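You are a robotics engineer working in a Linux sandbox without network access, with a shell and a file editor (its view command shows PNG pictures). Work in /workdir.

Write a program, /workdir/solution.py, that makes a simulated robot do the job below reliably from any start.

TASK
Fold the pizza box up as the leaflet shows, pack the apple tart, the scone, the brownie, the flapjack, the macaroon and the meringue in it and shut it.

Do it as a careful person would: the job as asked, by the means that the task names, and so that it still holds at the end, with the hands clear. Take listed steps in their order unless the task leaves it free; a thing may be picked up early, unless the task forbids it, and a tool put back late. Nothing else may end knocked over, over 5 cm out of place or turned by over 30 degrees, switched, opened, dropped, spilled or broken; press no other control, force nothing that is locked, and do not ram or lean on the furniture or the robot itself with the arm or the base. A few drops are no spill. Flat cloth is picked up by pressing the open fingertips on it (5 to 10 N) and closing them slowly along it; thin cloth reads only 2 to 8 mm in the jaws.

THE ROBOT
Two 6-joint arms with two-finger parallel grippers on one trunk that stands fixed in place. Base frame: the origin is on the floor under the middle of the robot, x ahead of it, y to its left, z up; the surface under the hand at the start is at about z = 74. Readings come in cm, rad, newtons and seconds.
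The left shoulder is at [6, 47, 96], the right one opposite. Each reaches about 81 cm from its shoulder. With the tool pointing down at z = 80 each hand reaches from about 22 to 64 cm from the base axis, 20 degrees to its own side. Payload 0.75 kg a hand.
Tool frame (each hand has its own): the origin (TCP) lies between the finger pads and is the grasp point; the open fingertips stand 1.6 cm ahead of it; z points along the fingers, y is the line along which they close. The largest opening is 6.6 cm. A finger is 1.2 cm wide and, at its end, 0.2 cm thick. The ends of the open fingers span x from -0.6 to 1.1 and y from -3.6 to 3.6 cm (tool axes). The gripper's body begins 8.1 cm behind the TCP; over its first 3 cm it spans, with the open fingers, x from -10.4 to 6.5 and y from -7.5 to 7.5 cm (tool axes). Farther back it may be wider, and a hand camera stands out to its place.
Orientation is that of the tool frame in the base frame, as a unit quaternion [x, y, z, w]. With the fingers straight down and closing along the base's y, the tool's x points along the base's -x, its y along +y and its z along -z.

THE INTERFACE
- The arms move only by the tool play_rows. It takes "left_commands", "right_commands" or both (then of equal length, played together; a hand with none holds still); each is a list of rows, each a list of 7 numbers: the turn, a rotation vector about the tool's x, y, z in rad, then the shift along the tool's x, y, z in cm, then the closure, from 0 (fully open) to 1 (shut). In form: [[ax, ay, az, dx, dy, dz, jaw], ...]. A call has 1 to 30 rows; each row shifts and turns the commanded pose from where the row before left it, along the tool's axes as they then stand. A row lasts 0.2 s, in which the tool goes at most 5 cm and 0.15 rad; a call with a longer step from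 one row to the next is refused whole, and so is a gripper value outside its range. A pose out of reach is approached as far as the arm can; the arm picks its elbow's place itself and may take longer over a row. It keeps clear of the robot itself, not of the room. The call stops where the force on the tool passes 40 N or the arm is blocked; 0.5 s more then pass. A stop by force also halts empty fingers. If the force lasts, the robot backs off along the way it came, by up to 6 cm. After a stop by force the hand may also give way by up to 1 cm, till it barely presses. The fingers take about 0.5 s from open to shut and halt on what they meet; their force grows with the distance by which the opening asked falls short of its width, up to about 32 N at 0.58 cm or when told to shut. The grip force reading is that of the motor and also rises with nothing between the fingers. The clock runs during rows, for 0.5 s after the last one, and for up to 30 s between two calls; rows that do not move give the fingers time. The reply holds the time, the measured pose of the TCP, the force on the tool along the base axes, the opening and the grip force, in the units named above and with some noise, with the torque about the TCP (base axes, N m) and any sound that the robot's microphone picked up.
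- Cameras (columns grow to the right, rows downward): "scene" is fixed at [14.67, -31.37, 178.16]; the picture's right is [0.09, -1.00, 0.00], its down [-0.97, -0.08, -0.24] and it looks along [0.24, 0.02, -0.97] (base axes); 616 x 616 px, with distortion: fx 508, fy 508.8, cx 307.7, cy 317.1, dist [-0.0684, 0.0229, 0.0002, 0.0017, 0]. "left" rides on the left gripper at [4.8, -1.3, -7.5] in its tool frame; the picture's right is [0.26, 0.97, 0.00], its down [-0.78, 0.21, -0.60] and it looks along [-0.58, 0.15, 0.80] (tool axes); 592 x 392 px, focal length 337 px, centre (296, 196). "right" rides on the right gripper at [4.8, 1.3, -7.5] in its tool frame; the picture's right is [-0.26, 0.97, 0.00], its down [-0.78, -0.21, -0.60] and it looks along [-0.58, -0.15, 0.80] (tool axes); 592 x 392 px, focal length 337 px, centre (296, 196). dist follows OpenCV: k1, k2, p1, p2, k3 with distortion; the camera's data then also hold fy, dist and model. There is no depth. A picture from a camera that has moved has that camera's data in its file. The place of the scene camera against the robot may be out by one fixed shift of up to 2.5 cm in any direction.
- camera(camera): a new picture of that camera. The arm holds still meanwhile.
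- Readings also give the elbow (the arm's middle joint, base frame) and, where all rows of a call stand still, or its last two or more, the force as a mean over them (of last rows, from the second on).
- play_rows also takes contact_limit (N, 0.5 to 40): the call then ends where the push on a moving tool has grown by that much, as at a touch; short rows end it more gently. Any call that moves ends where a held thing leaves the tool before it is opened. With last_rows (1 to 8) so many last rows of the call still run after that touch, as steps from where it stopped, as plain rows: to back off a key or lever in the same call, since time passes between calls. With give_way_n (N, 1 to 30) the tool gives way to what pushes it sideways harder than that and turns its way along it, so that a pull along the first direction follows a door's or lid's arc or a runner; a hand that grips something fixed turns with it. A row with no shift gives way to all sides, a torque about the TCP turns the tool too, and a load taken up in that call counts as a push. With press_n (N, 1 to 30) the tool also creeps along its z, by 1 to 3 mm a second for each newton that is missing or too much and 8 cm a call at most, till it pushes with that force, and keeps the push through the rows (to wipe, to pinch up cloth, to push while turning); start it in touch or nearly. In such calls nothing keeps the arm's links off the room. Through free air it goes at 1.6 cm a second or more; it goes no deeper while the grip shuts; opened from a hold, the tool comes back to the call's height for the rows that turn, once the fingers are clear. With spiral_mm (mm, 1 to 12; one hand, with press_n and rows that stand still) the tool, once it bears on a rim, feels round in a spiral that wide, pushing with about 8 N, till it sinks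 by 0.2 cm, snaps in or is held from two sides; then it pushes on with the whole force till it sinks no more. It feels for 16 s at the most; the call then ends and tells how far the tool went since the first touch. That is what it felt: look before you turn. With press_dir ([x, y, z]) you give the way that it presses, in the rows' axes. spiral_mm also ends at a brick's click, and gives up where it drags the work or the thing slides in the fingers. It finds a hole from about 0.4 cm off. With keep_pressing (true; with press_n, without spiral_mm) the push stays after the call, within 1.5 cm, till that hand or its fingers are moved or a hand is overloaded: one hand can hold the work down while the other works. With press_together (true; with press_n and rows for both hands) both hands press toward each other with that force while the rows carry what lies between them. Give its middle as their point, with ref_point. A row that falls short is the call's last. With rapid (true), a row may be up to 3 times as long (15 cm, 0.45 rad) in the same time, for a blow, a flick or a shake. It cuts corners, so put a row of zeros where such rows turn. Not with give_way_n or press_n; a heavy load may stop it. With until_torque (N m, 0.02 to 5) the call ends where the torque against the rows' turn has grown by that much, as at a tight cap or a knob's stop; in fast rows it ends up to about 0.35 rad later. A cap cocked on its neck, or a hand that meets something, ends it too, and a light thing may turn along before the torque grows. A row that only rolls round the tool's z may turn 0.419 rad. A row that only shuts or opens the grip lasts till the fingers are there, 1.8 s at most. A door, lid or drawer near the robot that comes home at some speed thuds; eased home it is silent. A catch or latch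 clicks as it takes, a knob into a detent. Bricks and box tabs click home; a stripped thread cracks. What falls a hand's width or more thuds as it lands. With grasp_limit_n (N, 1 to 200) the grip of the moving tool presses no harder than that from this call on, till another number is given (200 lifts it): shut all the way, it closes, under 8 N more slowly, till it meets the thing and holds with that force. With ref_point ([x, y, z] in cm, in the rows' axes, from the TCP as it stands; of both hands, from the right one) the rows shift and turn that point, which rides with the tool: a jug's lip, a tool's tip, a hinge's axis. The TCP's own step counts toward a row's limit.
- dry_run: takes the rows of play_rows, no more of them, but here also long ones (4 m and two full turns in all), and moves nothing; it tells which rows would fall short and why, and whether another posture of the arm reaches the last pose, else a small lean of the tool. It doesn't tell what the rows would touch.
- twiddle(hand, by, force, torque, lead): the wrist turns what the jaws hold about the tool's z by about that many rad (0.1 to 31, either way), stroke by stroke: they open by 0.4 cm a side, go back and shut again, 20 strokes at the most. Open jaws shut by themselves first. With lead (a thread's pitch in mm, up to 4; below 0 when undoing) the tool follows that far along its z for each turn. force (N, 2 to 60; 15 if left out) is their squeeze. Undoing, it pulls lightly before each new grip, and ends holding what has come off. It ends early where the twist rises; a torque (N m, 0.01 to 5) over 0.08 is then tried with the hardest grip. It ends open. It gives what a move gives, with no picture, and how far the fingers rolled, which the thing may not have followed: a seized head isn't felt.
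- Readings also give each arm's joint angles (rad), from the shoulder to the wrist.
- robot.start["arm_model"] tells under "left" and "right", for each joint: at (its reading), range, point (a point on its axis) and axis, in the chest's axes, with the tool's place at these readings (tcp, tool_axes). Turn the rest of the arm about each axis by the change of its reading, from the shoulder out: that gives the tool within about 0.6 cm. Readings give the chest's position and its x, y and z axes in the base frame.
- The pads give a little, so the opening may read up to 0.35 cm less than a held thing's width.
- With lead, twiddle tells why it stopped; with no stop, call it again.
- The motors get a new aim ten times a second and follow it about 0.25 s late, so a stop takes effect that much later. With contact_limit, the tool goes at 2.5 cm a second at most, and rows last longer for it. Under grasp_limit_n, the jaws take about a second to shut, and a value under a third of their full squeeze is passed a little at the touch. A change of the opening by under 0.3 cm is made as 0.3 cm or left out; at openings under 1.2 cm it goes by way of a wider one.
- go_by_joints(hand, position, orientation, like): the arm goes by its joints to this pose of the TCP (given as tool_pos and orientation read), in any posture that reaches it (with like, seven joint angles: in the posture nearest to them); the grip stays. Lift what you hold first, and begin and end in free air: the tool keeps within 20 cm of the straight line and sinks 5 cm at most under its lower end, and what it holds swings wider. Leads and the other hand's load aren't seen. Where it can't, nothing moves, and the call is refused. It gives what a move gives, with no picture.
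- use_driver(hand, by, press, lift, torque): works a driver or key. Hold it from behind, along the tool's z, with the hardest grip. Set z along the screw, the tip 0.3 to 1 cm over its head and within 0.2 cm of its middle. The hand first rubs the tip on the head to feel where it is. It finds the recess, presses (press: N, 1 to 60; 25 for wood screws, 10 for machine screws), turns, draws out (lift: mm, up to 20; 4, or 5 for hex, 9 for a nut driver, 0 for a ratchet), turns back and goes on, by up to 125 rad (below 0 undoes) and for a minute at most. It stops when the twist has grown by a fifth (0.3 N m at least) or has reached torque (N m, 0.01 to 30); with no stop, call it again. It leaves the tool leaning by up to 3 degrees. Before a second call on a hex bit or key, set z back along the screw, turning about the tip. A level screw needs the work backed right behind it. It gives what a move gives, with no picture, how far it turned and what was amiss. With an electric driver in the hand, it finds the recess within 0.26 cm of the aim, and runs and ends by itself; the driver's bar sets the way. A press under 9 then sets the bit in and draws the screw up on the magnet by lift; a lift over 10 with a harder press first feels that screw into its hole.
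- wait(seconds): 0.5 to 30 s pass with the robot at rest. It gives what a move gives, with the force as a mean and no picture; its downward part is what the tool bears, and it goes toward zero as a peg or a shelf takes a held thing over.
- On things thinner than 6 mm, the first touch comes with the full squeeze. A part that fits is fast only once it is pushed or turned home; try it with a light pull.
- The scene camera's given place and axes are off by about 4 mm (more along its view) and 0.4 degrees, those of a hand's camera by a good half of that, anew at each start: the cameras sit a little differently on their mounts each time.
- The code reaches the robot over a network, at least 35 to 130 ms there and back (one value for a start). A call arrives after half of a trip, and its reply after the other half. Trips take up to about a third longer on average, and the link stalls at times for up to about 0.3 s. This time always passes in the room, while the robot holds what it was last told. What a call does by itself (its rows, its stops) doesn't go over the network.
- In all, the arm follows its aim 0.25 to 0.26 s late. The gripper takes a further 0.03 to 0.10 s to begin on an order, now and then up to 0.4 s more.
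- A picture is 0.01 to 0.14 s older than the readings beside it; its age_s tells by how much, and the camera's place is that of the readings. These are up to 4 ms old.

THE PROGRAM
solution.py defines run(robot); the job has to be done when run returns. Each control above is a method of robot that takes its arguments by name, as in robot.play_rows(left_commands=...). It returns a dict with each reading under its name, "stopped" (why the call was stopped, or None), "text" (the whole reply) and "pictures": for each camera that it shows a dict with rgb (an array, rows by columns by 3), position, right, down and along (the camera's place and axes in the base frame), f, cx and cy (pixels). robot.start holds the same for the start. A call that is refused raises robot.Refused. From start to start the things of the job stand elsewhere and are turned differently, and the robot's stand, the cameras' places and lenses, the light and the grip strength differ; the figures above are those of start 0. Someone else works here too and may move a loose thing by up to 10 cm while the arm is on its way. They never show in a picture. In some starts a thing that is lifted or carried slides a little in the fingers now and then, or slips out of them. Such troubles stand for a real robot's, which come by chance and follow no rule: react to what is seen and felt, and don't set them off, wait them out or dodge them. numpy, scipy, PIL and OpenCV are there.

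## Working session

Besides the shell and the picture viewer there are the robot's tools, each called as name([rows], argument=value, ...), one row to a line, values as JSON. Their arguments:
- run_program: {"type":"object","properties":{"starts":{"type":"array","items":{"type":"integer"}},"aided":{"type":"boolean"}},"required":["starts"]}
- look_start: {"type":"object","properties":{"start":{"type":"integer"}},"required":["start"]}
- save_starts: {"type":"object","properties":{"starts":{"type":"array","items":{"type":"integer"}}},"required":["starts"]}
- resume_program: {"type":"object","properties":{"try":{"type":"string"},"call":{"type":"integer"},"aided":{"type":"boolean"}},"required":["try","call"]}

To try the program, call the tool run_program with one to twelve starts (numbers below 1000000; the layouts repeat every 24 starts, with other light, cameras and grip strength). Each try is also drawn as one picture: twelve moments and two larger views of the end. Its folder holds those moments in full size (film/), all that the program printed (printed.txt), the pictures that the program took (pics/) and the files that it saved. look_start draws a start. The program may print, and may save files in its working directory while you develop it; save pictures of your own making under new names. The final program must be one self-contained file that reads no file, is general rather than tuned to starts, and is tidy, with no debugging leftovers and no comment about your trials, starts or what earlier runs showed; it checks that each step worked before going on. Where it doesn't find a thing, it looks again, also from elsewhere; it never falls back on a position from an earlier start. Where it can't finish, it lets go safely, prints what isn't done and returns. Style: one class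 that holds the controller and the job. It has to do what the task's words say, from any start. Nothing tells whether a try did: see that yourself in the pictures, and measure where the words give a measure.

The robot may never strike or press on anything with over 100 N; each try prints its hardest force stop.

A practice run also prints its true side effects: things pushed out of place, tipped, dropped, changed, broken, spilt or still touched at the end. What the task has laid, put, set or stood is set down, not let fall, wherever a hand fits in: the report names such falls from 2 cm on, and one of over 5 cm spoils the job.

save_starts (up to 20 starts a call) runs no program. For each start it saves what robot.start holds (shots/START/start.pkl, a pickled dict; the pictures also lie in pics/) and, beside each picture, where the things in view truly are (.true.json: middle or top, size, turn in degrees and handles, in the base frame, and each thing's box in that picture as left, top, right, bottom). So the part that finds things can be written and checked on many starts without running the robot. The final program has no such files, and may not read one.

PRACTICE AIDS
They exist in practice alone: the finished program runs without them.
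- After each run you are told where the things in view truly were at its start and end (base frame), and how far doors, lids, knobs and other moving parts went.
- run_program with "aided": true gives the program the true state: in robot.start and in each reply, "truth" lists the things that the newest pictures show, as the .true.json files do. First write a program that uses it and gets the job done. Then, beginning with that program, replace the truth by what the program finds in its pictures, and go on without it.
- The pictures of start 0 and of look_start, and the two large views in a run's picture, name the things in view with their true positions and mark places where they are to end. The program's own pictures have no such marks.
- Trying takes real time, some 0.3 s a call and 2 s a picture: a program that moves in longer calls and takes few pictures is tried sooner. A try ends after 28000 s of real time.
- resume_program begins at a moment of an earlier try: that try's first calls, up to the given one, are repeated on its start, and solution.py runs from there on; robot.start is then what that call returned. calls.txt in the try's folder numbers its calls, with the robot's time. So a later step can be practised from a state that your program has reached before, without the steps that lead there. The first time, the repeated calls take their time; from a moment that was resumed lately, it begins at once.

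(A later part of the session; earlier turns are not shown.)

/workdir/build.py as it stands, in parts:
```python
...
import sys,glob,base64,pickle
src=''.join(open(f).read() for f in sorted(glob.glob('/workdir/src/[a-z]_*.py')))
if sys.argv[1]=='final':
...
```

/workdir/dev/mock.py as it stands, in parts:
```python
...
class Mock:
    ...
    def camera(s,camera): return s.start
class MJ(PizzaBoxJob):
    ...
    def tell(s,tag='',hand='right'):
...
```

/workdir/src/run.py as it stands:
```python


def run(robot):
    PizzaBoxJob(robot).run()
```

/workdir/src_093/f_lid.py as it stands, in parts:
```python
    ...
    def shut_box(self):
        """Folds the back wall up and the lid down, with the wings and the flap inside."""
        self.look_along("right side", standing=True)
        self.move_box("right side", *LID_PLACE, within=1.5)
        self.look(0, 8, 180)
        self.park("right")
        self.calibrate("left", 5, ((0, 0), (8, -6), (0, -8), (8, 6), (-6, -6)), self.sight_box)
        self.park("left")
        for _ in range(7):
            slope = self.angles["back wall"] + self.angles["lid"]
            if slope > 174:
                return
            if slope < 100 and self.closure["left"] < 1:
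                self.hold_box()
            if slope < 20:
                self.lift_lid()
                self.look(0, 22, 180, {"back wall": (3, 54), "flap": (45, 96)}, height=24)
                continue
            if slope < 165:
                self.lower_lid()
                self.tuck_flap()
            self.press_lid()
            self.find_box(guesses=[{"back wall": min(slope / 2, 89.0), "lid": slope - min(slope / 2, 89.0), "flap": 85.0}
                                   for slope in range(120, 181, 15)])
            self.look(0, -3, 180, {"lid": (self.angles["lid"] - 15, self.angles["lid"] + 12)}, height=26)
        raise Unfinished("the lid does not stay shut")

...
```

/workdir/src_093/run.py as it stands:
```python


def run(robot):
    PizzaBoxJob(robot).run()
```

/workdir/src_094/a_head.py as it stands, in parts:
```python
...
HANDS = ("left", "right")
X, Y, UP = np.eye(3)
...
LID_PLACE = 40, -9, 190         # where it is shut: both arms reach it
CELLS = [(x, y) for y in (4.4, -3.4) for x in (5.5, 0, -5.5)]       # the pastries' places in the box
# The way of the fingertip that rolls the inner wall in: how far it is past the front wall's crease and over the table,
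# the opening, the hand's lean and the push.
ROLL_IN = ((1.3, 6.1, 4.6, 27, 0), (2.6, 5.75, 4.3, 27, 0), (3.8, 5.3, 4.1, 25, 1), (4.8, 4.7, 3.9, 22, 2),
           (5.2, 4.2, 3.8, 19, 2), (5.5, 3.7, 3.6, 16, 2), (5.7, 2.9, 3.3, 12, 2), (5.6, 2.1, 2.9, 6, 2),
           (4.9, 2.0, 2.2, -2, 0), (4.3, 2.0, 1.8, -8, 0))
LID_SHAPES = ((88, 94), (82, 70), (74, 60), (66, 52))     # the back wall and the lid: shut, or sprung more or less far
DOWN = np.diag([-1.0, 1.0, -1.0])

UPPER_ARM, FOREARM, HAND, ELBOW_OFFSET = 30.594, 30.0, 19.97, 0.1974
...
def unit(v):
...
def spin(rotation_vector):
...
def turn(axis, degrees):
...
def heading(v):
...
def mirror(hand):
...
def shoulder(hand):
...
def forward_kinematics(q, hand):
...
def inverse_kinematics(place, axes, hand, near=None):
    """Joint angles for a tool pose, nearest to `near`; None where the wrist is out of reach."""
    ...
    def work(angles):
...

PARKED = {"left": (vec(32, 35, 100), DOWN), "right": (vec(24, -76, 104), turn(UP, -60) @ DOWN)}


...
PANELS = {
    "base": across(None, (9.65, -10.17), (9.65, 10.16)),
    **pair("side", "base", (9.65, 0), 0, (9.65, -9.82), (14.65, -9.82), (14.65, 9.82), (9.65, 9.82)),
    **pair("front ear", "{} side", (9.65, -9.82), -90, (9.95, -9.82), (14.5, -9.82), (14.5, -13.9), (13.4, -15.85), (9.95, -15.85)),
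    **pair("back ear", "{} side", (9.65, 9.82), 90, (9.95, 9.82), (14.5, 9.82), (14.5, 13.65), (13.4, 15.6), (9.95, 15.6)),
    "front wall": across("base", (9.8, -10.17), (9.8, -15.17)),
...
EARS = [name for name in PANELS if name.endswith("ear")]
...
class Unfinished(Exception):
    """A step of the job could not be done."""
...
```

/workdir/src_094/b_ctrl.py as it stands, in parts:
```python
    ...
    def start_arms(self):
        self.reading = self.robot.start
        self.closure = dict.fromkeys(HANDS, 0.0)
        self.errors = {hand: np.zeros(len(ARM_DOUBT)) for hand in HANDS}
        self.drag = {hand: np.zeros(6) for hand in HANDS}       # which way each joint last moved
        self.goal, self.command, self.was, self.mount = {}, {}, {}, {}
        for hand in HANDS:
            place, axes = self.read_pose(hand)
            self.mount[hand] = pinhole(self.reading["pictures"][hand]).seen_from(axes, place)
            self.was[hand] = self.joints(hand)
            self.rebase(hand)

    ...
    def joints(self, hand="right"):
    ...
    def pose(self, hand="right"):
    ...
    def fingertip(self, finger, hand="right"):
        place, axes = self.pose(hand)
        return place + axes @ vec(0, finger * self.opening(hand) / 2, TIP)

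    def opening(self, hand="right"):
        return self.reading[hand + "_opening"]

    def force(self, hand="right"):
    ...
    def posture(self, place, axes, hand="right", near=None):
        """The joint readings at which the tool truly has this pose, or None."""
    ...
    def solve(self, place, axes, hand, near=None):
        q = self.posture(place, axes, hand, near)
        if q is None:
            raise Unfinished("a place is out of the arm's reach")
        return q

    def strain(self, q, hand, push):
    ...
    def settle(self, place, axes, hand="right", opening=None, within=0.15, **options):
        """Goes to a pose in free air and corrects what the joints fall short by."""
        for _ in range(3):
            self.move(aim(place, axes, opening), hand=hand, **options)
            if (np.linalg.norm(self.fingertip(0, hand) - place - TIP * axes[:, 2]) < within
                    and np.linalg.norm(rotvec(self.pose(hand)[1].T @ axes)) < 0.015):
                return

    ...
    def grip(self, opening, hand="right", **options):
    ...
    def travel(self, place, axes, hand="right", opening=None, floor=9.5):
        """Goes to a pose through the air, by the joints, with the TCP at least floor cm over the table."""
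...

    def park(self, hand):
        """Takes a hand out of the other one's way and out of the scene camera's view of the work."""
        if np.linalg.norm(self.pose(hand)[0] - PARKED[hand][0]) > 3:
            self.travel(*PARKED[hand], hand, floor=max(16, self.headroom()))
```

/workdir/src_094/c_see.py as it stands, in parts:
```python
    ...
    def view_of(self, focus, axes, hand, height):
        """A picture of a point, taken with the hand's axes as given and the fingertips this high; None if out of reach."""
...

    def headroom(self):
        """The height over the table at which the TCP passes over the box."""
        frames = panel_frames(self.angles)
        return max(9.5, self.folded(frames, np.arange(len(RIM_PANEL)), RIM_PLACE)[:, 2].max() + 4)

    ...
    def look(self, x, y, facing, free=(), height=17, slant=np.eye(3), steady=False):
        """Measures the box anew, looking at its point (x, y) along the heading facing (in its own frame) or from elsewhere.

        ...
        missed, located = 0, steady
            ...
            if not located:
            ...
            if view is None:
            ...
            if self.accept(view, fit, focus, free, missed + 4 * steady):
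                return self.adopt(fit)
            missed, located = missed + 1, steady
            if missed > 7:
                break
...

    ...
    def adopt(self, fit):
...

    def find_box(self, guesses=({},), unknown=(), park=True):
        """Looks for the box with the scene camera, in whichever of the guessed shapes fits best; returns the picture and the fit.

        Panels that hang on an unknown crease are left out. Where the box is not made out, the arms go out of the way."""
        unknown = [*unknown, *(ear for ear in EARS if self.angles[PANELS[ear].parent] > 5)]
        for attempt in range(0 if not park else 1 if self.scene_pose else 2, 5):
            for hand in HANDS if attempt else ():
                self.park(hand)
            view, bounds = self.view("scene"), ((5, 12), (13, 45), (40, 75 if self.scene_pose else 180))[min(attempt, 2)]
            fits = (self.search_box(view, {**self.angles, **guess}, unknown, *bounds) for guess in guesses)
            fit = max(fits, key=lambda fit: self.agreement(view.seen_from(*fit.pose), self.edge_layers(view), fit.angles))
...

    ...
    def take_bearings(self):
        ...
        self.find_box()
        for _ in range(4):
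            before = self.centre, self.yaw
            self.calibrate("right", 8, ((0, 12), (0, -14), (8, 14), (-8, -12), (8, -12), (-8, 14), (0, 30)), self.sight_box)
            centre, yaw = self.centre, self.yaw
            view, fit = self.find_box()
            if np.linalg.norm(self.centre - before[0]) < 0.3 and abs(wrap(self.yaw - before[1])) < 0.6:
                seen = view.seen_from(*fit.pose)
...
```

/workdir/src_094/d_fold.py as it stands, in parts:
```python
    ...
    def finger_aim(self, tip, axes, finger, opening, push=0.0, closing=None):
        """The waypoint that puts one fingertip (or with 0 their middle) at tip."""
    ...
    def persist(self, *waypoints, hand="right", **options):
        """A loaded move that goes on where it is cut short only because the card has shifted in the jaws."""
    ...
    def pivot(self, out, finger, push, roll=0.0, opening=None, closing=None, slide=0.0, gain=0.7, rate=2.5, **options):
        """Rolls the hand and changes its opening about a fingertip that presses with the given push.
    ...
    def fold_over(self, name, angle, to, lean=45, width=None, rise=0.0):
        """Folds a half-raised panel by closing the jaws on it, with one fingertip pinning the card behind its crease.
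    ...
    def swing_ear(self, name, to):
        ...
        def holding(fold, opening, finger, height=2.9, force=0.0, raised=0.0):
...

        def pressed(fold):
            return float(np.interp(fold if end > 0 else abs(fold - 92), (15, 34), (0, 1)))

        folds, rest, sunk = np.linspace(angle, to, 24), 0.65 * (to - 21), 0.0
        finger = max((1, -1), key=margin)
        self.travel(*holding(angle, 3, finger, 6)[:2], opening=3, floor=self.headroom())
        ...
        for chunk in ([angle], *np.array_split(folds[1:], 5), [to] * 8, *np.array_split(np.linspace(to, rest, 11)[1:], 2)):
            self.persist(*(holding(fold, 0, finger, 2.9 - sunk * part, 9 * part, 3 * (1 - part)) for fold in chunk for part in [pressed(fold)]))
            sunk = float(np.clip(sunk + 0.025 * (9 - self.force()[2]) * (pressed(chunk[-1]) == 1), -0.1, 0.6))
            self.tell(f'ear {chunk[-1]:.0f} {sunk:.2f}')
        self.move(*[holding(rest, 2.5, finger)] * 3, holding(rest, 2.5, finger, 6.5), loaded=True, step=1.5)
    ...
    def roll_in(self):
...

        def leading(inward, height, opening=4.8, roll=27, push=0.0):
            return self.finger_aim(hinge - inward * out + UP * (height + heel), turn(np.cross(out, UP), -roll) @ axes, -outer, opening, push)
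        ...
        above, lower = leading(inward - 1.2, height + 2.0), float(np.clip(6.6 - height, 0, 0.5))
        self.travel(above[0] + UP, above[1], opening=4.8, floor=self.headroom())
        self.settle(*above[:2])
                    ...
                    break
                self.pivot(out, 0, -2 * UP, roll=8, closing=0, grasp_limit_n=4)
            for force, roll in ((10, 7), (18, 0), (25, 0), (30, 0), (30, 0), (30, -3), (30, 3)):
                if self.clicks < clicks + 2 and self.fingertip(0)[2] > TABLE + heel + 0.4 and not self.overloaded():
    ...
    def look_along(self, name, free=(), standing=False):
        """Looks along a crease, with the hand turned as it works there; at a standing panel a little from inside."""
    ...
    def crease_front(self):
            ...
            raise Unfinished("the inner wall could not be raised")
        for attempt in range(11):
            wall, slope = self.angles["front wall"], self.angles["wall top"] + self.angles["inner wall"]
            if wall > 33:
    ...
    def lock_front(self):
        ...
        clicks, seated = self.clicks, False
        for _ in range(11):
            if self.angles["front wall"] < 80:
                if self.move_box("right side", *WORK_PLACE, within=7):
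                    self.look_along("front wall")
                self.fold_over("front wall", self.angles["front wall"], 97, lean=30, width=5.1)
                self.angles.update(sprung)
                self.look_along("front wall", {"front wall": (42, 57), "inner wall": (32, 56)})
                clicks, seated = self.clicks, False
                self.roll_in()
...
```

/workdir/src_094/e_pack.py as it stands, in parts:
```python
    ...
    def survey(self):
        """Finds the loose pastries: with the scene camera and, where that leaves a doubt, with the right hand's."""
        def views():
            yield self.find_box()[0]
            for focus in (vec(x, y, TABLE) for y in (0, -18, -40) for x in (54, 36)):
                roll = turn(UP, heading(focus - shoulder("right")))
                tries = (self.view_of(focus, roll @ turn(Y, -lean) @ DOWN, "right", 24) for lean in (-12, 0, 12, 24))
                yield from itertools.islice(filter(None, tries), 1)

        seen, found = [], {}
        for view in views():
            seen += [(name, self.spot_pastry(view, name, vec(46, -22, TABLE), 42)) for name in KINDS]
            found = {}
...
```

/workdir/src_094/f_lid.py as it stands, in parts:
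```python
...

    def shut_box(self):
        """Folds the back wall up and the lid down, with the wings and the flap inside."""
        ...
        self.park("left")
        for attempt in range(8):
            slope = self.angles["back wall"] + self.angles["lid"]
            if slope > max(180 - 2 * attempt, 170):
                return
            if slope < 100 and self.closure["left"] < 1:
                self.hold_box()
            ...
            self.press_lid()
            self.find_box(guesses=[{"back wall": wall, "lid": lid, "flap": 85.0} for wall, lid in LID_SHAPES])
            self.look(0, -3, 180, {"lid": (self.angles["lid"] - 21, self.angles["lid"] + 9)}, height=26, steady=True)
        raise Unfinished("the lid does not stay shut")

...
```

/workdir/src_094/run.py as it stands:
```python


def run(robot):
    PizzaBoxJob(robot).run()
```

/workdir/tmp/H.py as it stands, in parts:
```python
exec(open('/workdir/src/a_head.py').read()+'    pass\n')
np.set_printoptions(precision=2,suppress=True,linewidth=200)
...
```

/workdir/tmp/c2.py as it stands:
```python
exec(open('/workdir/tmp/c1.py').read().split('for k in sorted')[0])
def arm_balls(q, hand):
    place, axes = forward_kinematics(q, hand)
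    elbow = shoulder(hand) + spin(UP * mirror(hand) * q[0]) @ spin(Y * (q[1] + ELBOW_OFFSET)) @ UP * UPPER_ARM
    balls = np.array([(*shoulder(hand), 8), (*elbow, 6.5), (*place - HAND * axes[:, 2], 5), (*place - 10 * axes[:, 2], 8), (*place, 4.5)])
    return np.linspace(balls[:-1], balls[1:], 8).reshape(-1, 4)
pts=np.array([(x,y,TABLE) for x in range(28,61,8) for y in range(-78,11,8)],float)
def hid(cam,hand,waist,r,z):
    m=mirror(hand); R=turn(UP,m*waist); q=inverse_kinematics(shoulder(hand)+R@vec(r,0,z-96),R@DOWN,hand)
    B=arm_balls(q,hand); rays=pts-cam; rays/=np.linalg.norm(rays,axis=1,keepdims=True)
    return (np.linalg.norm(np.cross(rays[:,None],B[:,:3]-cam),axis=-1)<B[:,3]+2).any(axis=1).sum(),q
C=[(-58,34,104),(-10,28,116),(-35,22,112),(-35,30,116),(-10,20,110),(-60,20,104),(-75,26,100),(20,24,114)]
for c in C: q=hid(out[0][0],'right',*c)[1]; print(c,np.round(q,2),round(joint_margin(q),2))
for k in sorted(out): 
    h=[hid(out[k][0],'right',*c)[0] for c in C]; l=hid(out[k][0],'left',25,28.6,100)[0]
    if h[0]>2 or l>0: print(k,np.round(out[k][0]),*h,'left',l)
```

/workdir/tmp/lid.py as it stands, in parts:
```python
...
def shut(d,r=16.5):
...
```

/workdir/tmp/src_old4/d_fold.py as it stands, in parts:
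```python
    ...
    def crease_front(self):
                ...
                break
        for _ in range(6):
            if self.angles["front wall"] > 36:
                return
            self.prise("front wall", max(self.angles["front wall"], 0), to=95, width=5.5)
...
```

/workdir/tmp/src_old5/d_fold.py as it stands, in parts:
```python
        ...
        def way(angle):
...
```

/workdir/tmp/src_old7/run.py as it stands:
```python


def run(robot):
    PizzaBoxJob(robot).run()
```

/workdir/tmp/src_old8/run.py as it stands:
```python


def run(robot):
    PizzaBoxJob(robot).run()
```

```bash
cd /workdir; cat > tmp/patch95.py <<'EOF'
import re
def sub(f,a,b):
    s=open('/workdir/src/'+f).read(); assert s.count(a)==1,(f,a,s.count(a)); open('/workdir/src/'+f,'w').write(s.replace(a,b))
# parking
sub('a_head.py','''PARKED = {"left": (vec(32, 35, 100), DOWN), "right": (vec(24, -76, 104), turn(UP, -60) @ DOWN)}
''','''def arm_balls(q, hand):
    """Balls (x, y, z, radius) that cover an arm in this posture."""
    place, axes = forward_kinematics(q, hand)
    elbow = shoulder(hand) + spin(UP * mirror(hand) * q[0]) @ spin(Y * (q[1] + ELBOW_OFFSET)) @ UP * UPPER_ARM
    balls = np.array([(*shoulder(hand), 8), (*elbow, 6.5), (*place - HAND * axes[:, 2], 5),
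                      (*place - 10 * axes[:, 2], 8), (*place, 4.5)])
    return np.linspace(balls[:-1], balls[1:], 8).reshape(-1, 4)


def parking_poses(hand, camera):
    """The poses in which an arm may wait, first the one that hides least of the table from a camera."""
    rays = np.array([unit(vec(x, y, TABLE) - camera) for x in range(28, 61, 8) for y in range(-78, 11, 8)])

    def hidden(pose):
        balls = arm_balls(inverse_kinematics(*pose, hand), hand)
        return (np.linalg.norm(np.cross(rays[:, None], balls[:, :3] - camera), axis=-1) < balls[:, 3] + 2).any(axis=1).sum()

    return sorted(((vec(x, y, z), turn(UP, yaw) @ DOWN) for x, y, z, yaw in PARKING[hand]), key=hidden)
''')
sub('a_head.py','''CELLS = [''','''PARKING = {"left": [(32, 35, 100, 0)], "right": [(24, -76, 104, -60), (34, -52, 116, -10)]}     # x, y, z, yaw
CELLS = [''')
sub('b_ctrl.py','''        self.goal, self.command, self.was, self.mount = {}, {}, {}, {}
''','''        self.parking = {hand: parking_poses(hand, vec(*self.reading["pictures"]["scene"]["position"])) for hand in HANDS}
        self.goal, self.command, self.was, self.mount = {}, {}, {}, {}
''')
sub('b_ctrl.py','''    def park(self, hand):
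        """Takes a hand out of the other one's way and out of the scene camera's view of the work."""
        if np.linalg.norm(self.pose(hand)[0] - PARKED[hand][0]) > 3:
            self.travel(*PARKED[hand], hand, floor=max(16, self.headroom()))
''','''    def park(self, hand, choice=0):
        """Takes a hand out of the other one's way and out of the scene camera's view of the work."""
        place, axes = self.parking[hand][choice]
        for _ in range(3):
            if np.linalg.norm(self.pose(hand)[0] - place) > 3:
                self.travel(place, axes, hand, floor=max(16, self.headroom()))
''')
sub('b_ctrl.py','''        q = self.posture(place, axes, hand, near)
        if q is None:
            raise Unfinished("a place is out of the arm's reach")
        return q
''','''        """The joint readings for a pose or, where it is just out of reach, for one a little nearer to the shoulder."""
        inward = unit(shoulder(hand) - place + HAND * axes[:, 2])
        for nearer in (0, 0.5, 1, 2, 3):
            q = self.posture(place + nearer * inward, axes, hand, near)
            if q is not None:
                return q
        raise Unfinished("a place is out of the arm's reach")
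''')
sub('c_see.py','''            place, axes = self.pose(hand)
            balls = np.array([(*shoulder(hand), 8), (*self.reading[hand + "_elbow"], 6.5), (*place - HAND * axes[:, 2], 5),
                              (*place - 10 * axes[:, 2], 8), (*place, 4.5)])
            for ball in np.linspace(balls[:-1], balls[1:], 8).reshape(-1, 4):
''','''            for ball in arm_balls(self.joints(hand) + self.errors[hand][:6], hand):
''')
sub('c_see.py','''    def headroom(self):''','''    def overviews(self):
        """Pictures of the whole table from the right hand's camera."""
        for focus in (vec(x, y, TABLE) for y in (0, -18, -40) for x in (54, 36)):
            roll, height = turn(UP, heading(focus - shoulder("right"))), max(24, self.headroom())
            tries = (self.view_of(focus, roll @ turn(Y, -lean) @ DOWN, "right", height) for lean in (-12, 0, 12, 24))
            yield from itertools.islice(filter(None, tries), 1)

    def headroom(self):''')
sub('c_see.py','''    def find_box(self, guesses=({},), unknown=(), park=True):
        """Looks for the box with the scene camera, in whichever of the guessed shapes fits best; returns the picture and the fit.

        Panels that hang on an unknown crease are left out. Where the box is not made out, the arms go out of the way."""
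        unknown = [*unknown, *(ear for ear in EARS if self.angles[PANELS[ear].parent] > 5)]
        for attempt in range(0 if not park else 1 if self.scene_pose else 2, 5):
            for hand in HANDS if attempt else ():
                self.park(hand)
            view, bounds = self.view("scene"), ((5, 12), (13, 45), (40, 75 if self.scene_pose else 180))[min(attempt, 2)]
''','''    def find_box(self, guesses=({},), unknown=(), park=True, by_hand=True):
        """Looks for the box with the scene camera, in whichever of the guessed shapes fits best; returns the picture and the fit.

        Panels that hang on an unknown crease are left out. Where the box is not made out, the arms go out of the way,
        the search widens and at last the right hand's camera is asked."""
        def views():
            for attempt in range(0 if not park else 1 if self.scene_pose else 2, 5):
                for hand in HANDS if attempt else ():
                    self.park(hand, -1 if attempt == 3 else 0)
                yield attempt, self.view("scene")
            if by_hand:
                yield from ((2, view) for view in self.overviews())

        unknown = [*unknown, *(ear for ear in EARS if self.angles[PANELS[ear].parent] > 5)]
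        for attempt, view in views():
            bounds = ((5, 12), (13, 45), (40, 75 if self.scene_pose else 180))[min(attempt, 2)]
''')
sub('c_see.py','''            view, fit = self.find_box()
''','''            view, fit = self.find_box(by_hand=False)
''')
sub('e_pack.py','''        def views():
            yield self.find_box()[0]
            for focus in (vec(x, y, TABLE) for y in (0, -18, -40) for x in (54, 36)):
                roll = turn(UP, heading(focus - shoulder("right")))
                tries = (self.view_of(focus, roll @ turn(Y, -lean) @ DOWN, "right", 24) for lean in (-12, 0, 12, 24))
                yield from itertools.islice(filter(None, tries), 1)

        seen, found = [], {}
        for view in views():
''','''        seen, found = [], {}
        for view in itertools.chain([self.find_box()[0]], self.overviews()):
''')
sub('c_see.py','''                return self.adopt(fit)
''','''                self.adopt(fit)
                return fit.quality
''')
# roll-in
sub('a_head.py','''ROLL_IN = ((1.3, 6.1, 4.6, 27, 0), (2.6, 5.75, 4.3, 27, 0), (3.8, 5.3, 4.1, 25, 1), (4.8, 4.7, 3.9, 22, 2),
           (5.2, 4.2, 3.8, 19, 2), (5.5, 3.7, 3.6, 16, 2), (5.7, 2.9, 3.3, 12, 2), (5.6, 2.1, 2.9, 6, 2),
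           (4.9, 2.0, 2.2, -2, 0), (4.3, 2.0, 1.8, -8, 0))
''','''ROLL_IN = ((1.3, 6.0, 5.0, 27, 0), (2.7, 5.7, 5.0, 27, 0), (4.0, 5.3, 4.65, 25, 1), (5.2, 4.8, 4.3, 22, 2),
           (6.0, 4.3, 4.3, 19, 2), (6.5, 3.7, 3.9, 16, 2), (6.7, 2.9, 3.4, 12, 2), (6.6, 2.1, 2.9, 6, 2),
           (5.9, 2.0, 2.2, -2, 0), (5.3, 2.0, 1.8, -8, 0))
''')
sub('d_fold.py','def leading(inward, height, opening=4.8,','def leading(inward, height, opening=5.0,')
sub('d_fold.py','''opening=4.8, floor=self.headroom())''','''opening=5.0, floor=self.headroom())''')
sub('d_fold.py','''            for _ in range(4):
                self.persist(leading(inward, height - lower''','''            for _ in range(4 if height < 4.5 else 1):
                self.persist(leading(inward, height - lower''')
sub('d_fold.py','''            for _ in range(3):
                self.grip(0, grasp_limit_n=25)
''','''            for _ in range(6):
                self.grip(0, grasp_limit_n=25)
''')
sub('d_fold.py','''                self.pivot(out, 0, -2 * UP, roll=8, closing=0, grasp_limit_n=4)
''','''                tip = self.fingertip(outer)
                self.persist(self.finger_aim(tip, self.pose()[1], outer, 2.3),
                             self.finger_aim(vec(*tip[:2], TABLE + heel + 1.5), leading(0, 0, roll=-8)[1], outer, 2.3, 2), step=0.4)
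                self.tell('lower')
''')
sub('d_fold.py','''                self.fold_over("front wall", self.angles["front wall"], 97, lean=30, width=5.1)
                self.angles.update(sprung)
                self.look_along("front wall", {"front wall": (42, 57), "inner wall": (32, 56)})
''','''                for _ in range(1 if attempt else 2):
                    self.fold_over("front wall", self.angles["front wall"], 102, lean=30, width=5.1)
                    self.angles.update(sprung)
                self.look_along("front wall", {"front wall": (42, 60), "inner wall": (32, 56)})
''')
sub('d_fold.py','''        for _ in range(11):
            if self.angles["front wall"] < 80:''','''        for attempt in range(11):
            if self.angles["front wall"] < 80:''')
# ears
sub('d_fold.py','''        def pressed(fold):
            return float(np.interp(fold if end > 0 else abs(fold - 92), (15, 34), (0, 1)))

        folds, rest, sunk = np.linspace(angle, to, 24), 0.65 * (to - 21), 0.0
''','''        def swinging(fold):
            part = pressed(fold)
            return holding(fold, 0, finger, 2.9 - sunk * part, 9 * part, 3 if end > 0 else 3 * (1 - part))

        def pressed(fold):
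            return float(np.interp(fold + 7 if end > 0 else abs(fold - 92), (15, 34), (0, 1)))

        folds, rest, sunk = np.linspace(angle, to, 24), 0.65 * (to - 21), 0.2 * (end > 0)
''')
sub('d_fold.py','''            self.persist(*(holding(fold, 0, finger, 2.9 - sunk * part, 9 * part, 3 * (1 - part)) for fold in chunk for part in [pressed(fold)]))
            sunk = float(np.clip(sunk + 0.025 * (9 - self.force()[2]) * (pressed(chunk[-1]) == 1), -0.1, 0.6))
''','''            self.persist(*map(swinging, chunk))
            sunk = float(np.clip(sunk + 0.025 * (9 - self.force()[2]) * (pressed(chunk[-1]) == 1), -0.1, 0.7))
''')
# lid
sub('f_lid.py','''    def shut_box(self):''','''    def read_lid(self):
        """Measures the back wall and the lid; tells whether they are clearly seen to be shut."""
        self.angles.update(LID_SHAPES[0])
        quality = self.look(0, -3, 180, {"lid": (40, 94), "back wall": (52, 88)}, height=26, steady=True)
        return quality > 0.28 and self.angles["back wall"] + self.angles["lid"] > 168

    def shut_box(self):''')
sub('f_lid.py','''        for attempt in range(8):
            slope = self.angles["back wall"] + self.angles["lid"]
            if slope > max(180 - 2 * attempt, 170):
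                return
''','''        for _ in range(7):
            slope = self.angles["back wall"] + self.angles["lid"]
''')
sub('f_lid.py','''            self.find_box(guesses=[{"back wall": wall, "lid": lid, "flap": 85.0} for wall, lid in LID_SHAPES])
            self.look(0, -3, 180, {"lid": (self.angles["lid"] - 21, self.angles["lid"] + 9)}, height=26, steady=True)
''','''            if self.read_lid():
                return
            self.find_box(guesses=LID_SHAPES)
            if self.read_lid():
                return
''')
sub('a_head.py','''LID_SHAPES = ((88, 94), (82, 70), (74, 60), (66, 52))     # the back wall and the lid: shut, or sprung more or less far
''','''# The lid when it is shut, and when it has sprung open more or less far.
LID_SHAPES = [{"back wall": wall, "lid": lid, "flap": 85.0} for wall, lid in ((88, 94), (82, 70), (74, 60), (66, 52), (53, 54))]
''')
EOF
python3 tmp/patch95.py && python3 build.py tmp/e.py && cat tmp/m5.py | head -30; cat dev/mock.py | head -70
```

```text
exec(open('/workdir/dev/mock.py').read())
m=Mock(); j=MJ(m)
t=time.time(); v,f=j.find_box(); print(j.centre,j.yaw,f.quality,len(f.points),time.time()-t)
j.scene_pose={'place':v.place,'axes':v.axes}
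t=time.time(); v,f=j.find_box(unknown={'right side':(0,72)},park=False); print(j.centre,j.yaw,f.quality,len(f.points),time.time()-t)
t=time.time(); v,f=j.find_box(guesses=({},dict.fromkeys(FRONT,90.))); print(j.centre,j.yaw,f.quality,len(f.points),j.angles['front wall'],time.time()-t)
j.accept=lambda *a:True; j.adopt=lambda f:None; j.find_box=lambda **k:True
j.centre=vec(42,-44,TABLE); j.yaw=180
for name in ('right side','left side','right wing','left wing','flap','front wall'):
  for st in (False,True):
    j.look_along(name,{name:(24,30)},standing=st); c=j.camera_pose(j.joints(),'right',j.errors['right'])['place']
    h,o,_=j.crease(name); print(name,st,'camera out/up',round((c-h)@o,1),round((c-h)[2],1),np.round(j.joints(),2))
j.angles.update({'right side':90,'left side':90}); m.held['right']=0.2
j.slide_box('right side',40,-9,190); j.centre=vec(42,-44,TABLE); j.yaw=180
j.angles.update({'front wall':40,'wall top':48,'inner wall':42}); j.fold_over('front wall',40,97,lean=30,width=5.1); j.angles['front wall']=50; j.roll_in()
print(min(w[0] for w in m.worst))
j.centre=vec(42,-44,TABLE); j.yaw=180; m.worst.clear()
for e in EARS:
    j.angles[e]=-40; j.swing_ear(e,158); print(e,min(w[0] for w in m.worst)); m.worst.clear()
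j.centre=vec(40,-9,TABLE); j.yaw=190; j.angles.update({'back wall':32,'flap':70}); j.park('right'); j.hold_box(); j.lower_lid(); j.tuck_flap(); j.press_lid(); print('lid',min(w[0] for w in m.worst))
exec(open('/workdir/dev/V.py').read())
class Mock:
    class Refused(Exception): pass
    def __init__(s):
        st=pickle.load(open('/workdir/shots/0/start.pkl','rb')); s.r=dict(st); s.start=st; s.t=0; s.worst=[]; s.tag=''; s.held={h:0 for h in HANDS}
        s.p={h:(vec(*st[h+'_tool_pos']),Rotation.from_quat(st[h+'_orientation']).as_matrix()) for h in HANDS}
        s.q={h:np.delete(vec(*st[h+'_joint angles']),2) for h in HANDS}
    def play_rows(s,**k):
        for h in HANDS:
            for row in k.get(h+'_commands',[]):
                p,R=s.p[h]; s.p[h]=p,R=p+R@vec(*row[3:6]),R@spin(row[:3]); s.t+=0.2
                q=inverse_kinematics(p,R,h,s.q[h]); 
                s.worst.append((joint_margin(q),None if q is None else abs(q[4]),s.tag,h,p,q)); s.q[h]=s.q[h] if q is None else q
                p2,R2=forward_kinematics(s.q[h]+gravity_sag(s.q[h]),h)
                s.r={**s.r,h+'_tool_pos':p2,h+'_orientation':Rotation.from_matrix(R2).as_quat(),h+'_joint angles':np.insert(s.q[h]+gravity_sag(s.q[h]),2,0),h+'_opening':max(OPEN*(1-row[6]),s.held[h])}
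        s.t+=0.6; s.r={**s.r,'stopped':None,'text':'','time':s.t}; return s.r
    def wait(s,seconds): s.t+=seconds; return s.r
    def camera(s,camera): return s.start
class MJ(PizzaBoxJob):
    verbose=False
    def tell(s,tag='',hand='right'):
        s.robot.tag=tag
        if s.verbose: print(tag,hand,np.round(s.on_box(s.fingertip(-1,hand)),1),np.round(s.on_box(s.fingertip(1,hand)),1),np.round(s.joints(hand),2))
FOLDED={**FLAT,**{k:90. for k in PANELS if k not in ('base','back wall','lid') and 'tab' not in k},'flap':70.}
```

```bash
cd /workdir; ls; wc -l src/*.py; cat build.py
```

```text
build.py
dev
pics
runs
shots
solution.py
src
src_093
src_094
start0
tmp
   356 src/a_head.py
   163 src/b_ctrl.py
   302 src/c_see.py
   450 src/d_fold.py
   145 src/dev.py
   212 src/e_pack.py
   162 src/f_lid.py
     4 src/run.py
  1794 total
"""build.py experiment.py [run_dir mark]"""
import sys,glob,base64,pickle
src=''.join(open(f).read() for f in sorted(glob.glob('/workdir/src/[a-z]_*.py')))
if sys.argv[1]=='final':
    src+=open('/workdir/src/run.py').read()
else:
    st=None
    if len(sys.argv)>2:
        raw=open(glob.glob(f'/workdir/runs/{sys.argv[2]}*/mark_{sys.argv[3]}.pkl')[0],'rb').read(); st=base64.b64encode(raw).decode()
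        print('resume call',pickle.loads(raw)[0])
    src+=open('/workdir/src/dev.py').read()+f'STATE={st!r}\n'+open(sys.argv[1]).read()
open('/workdir/solution.py','w').write(src); compile(src,'solution.py','exec')
```

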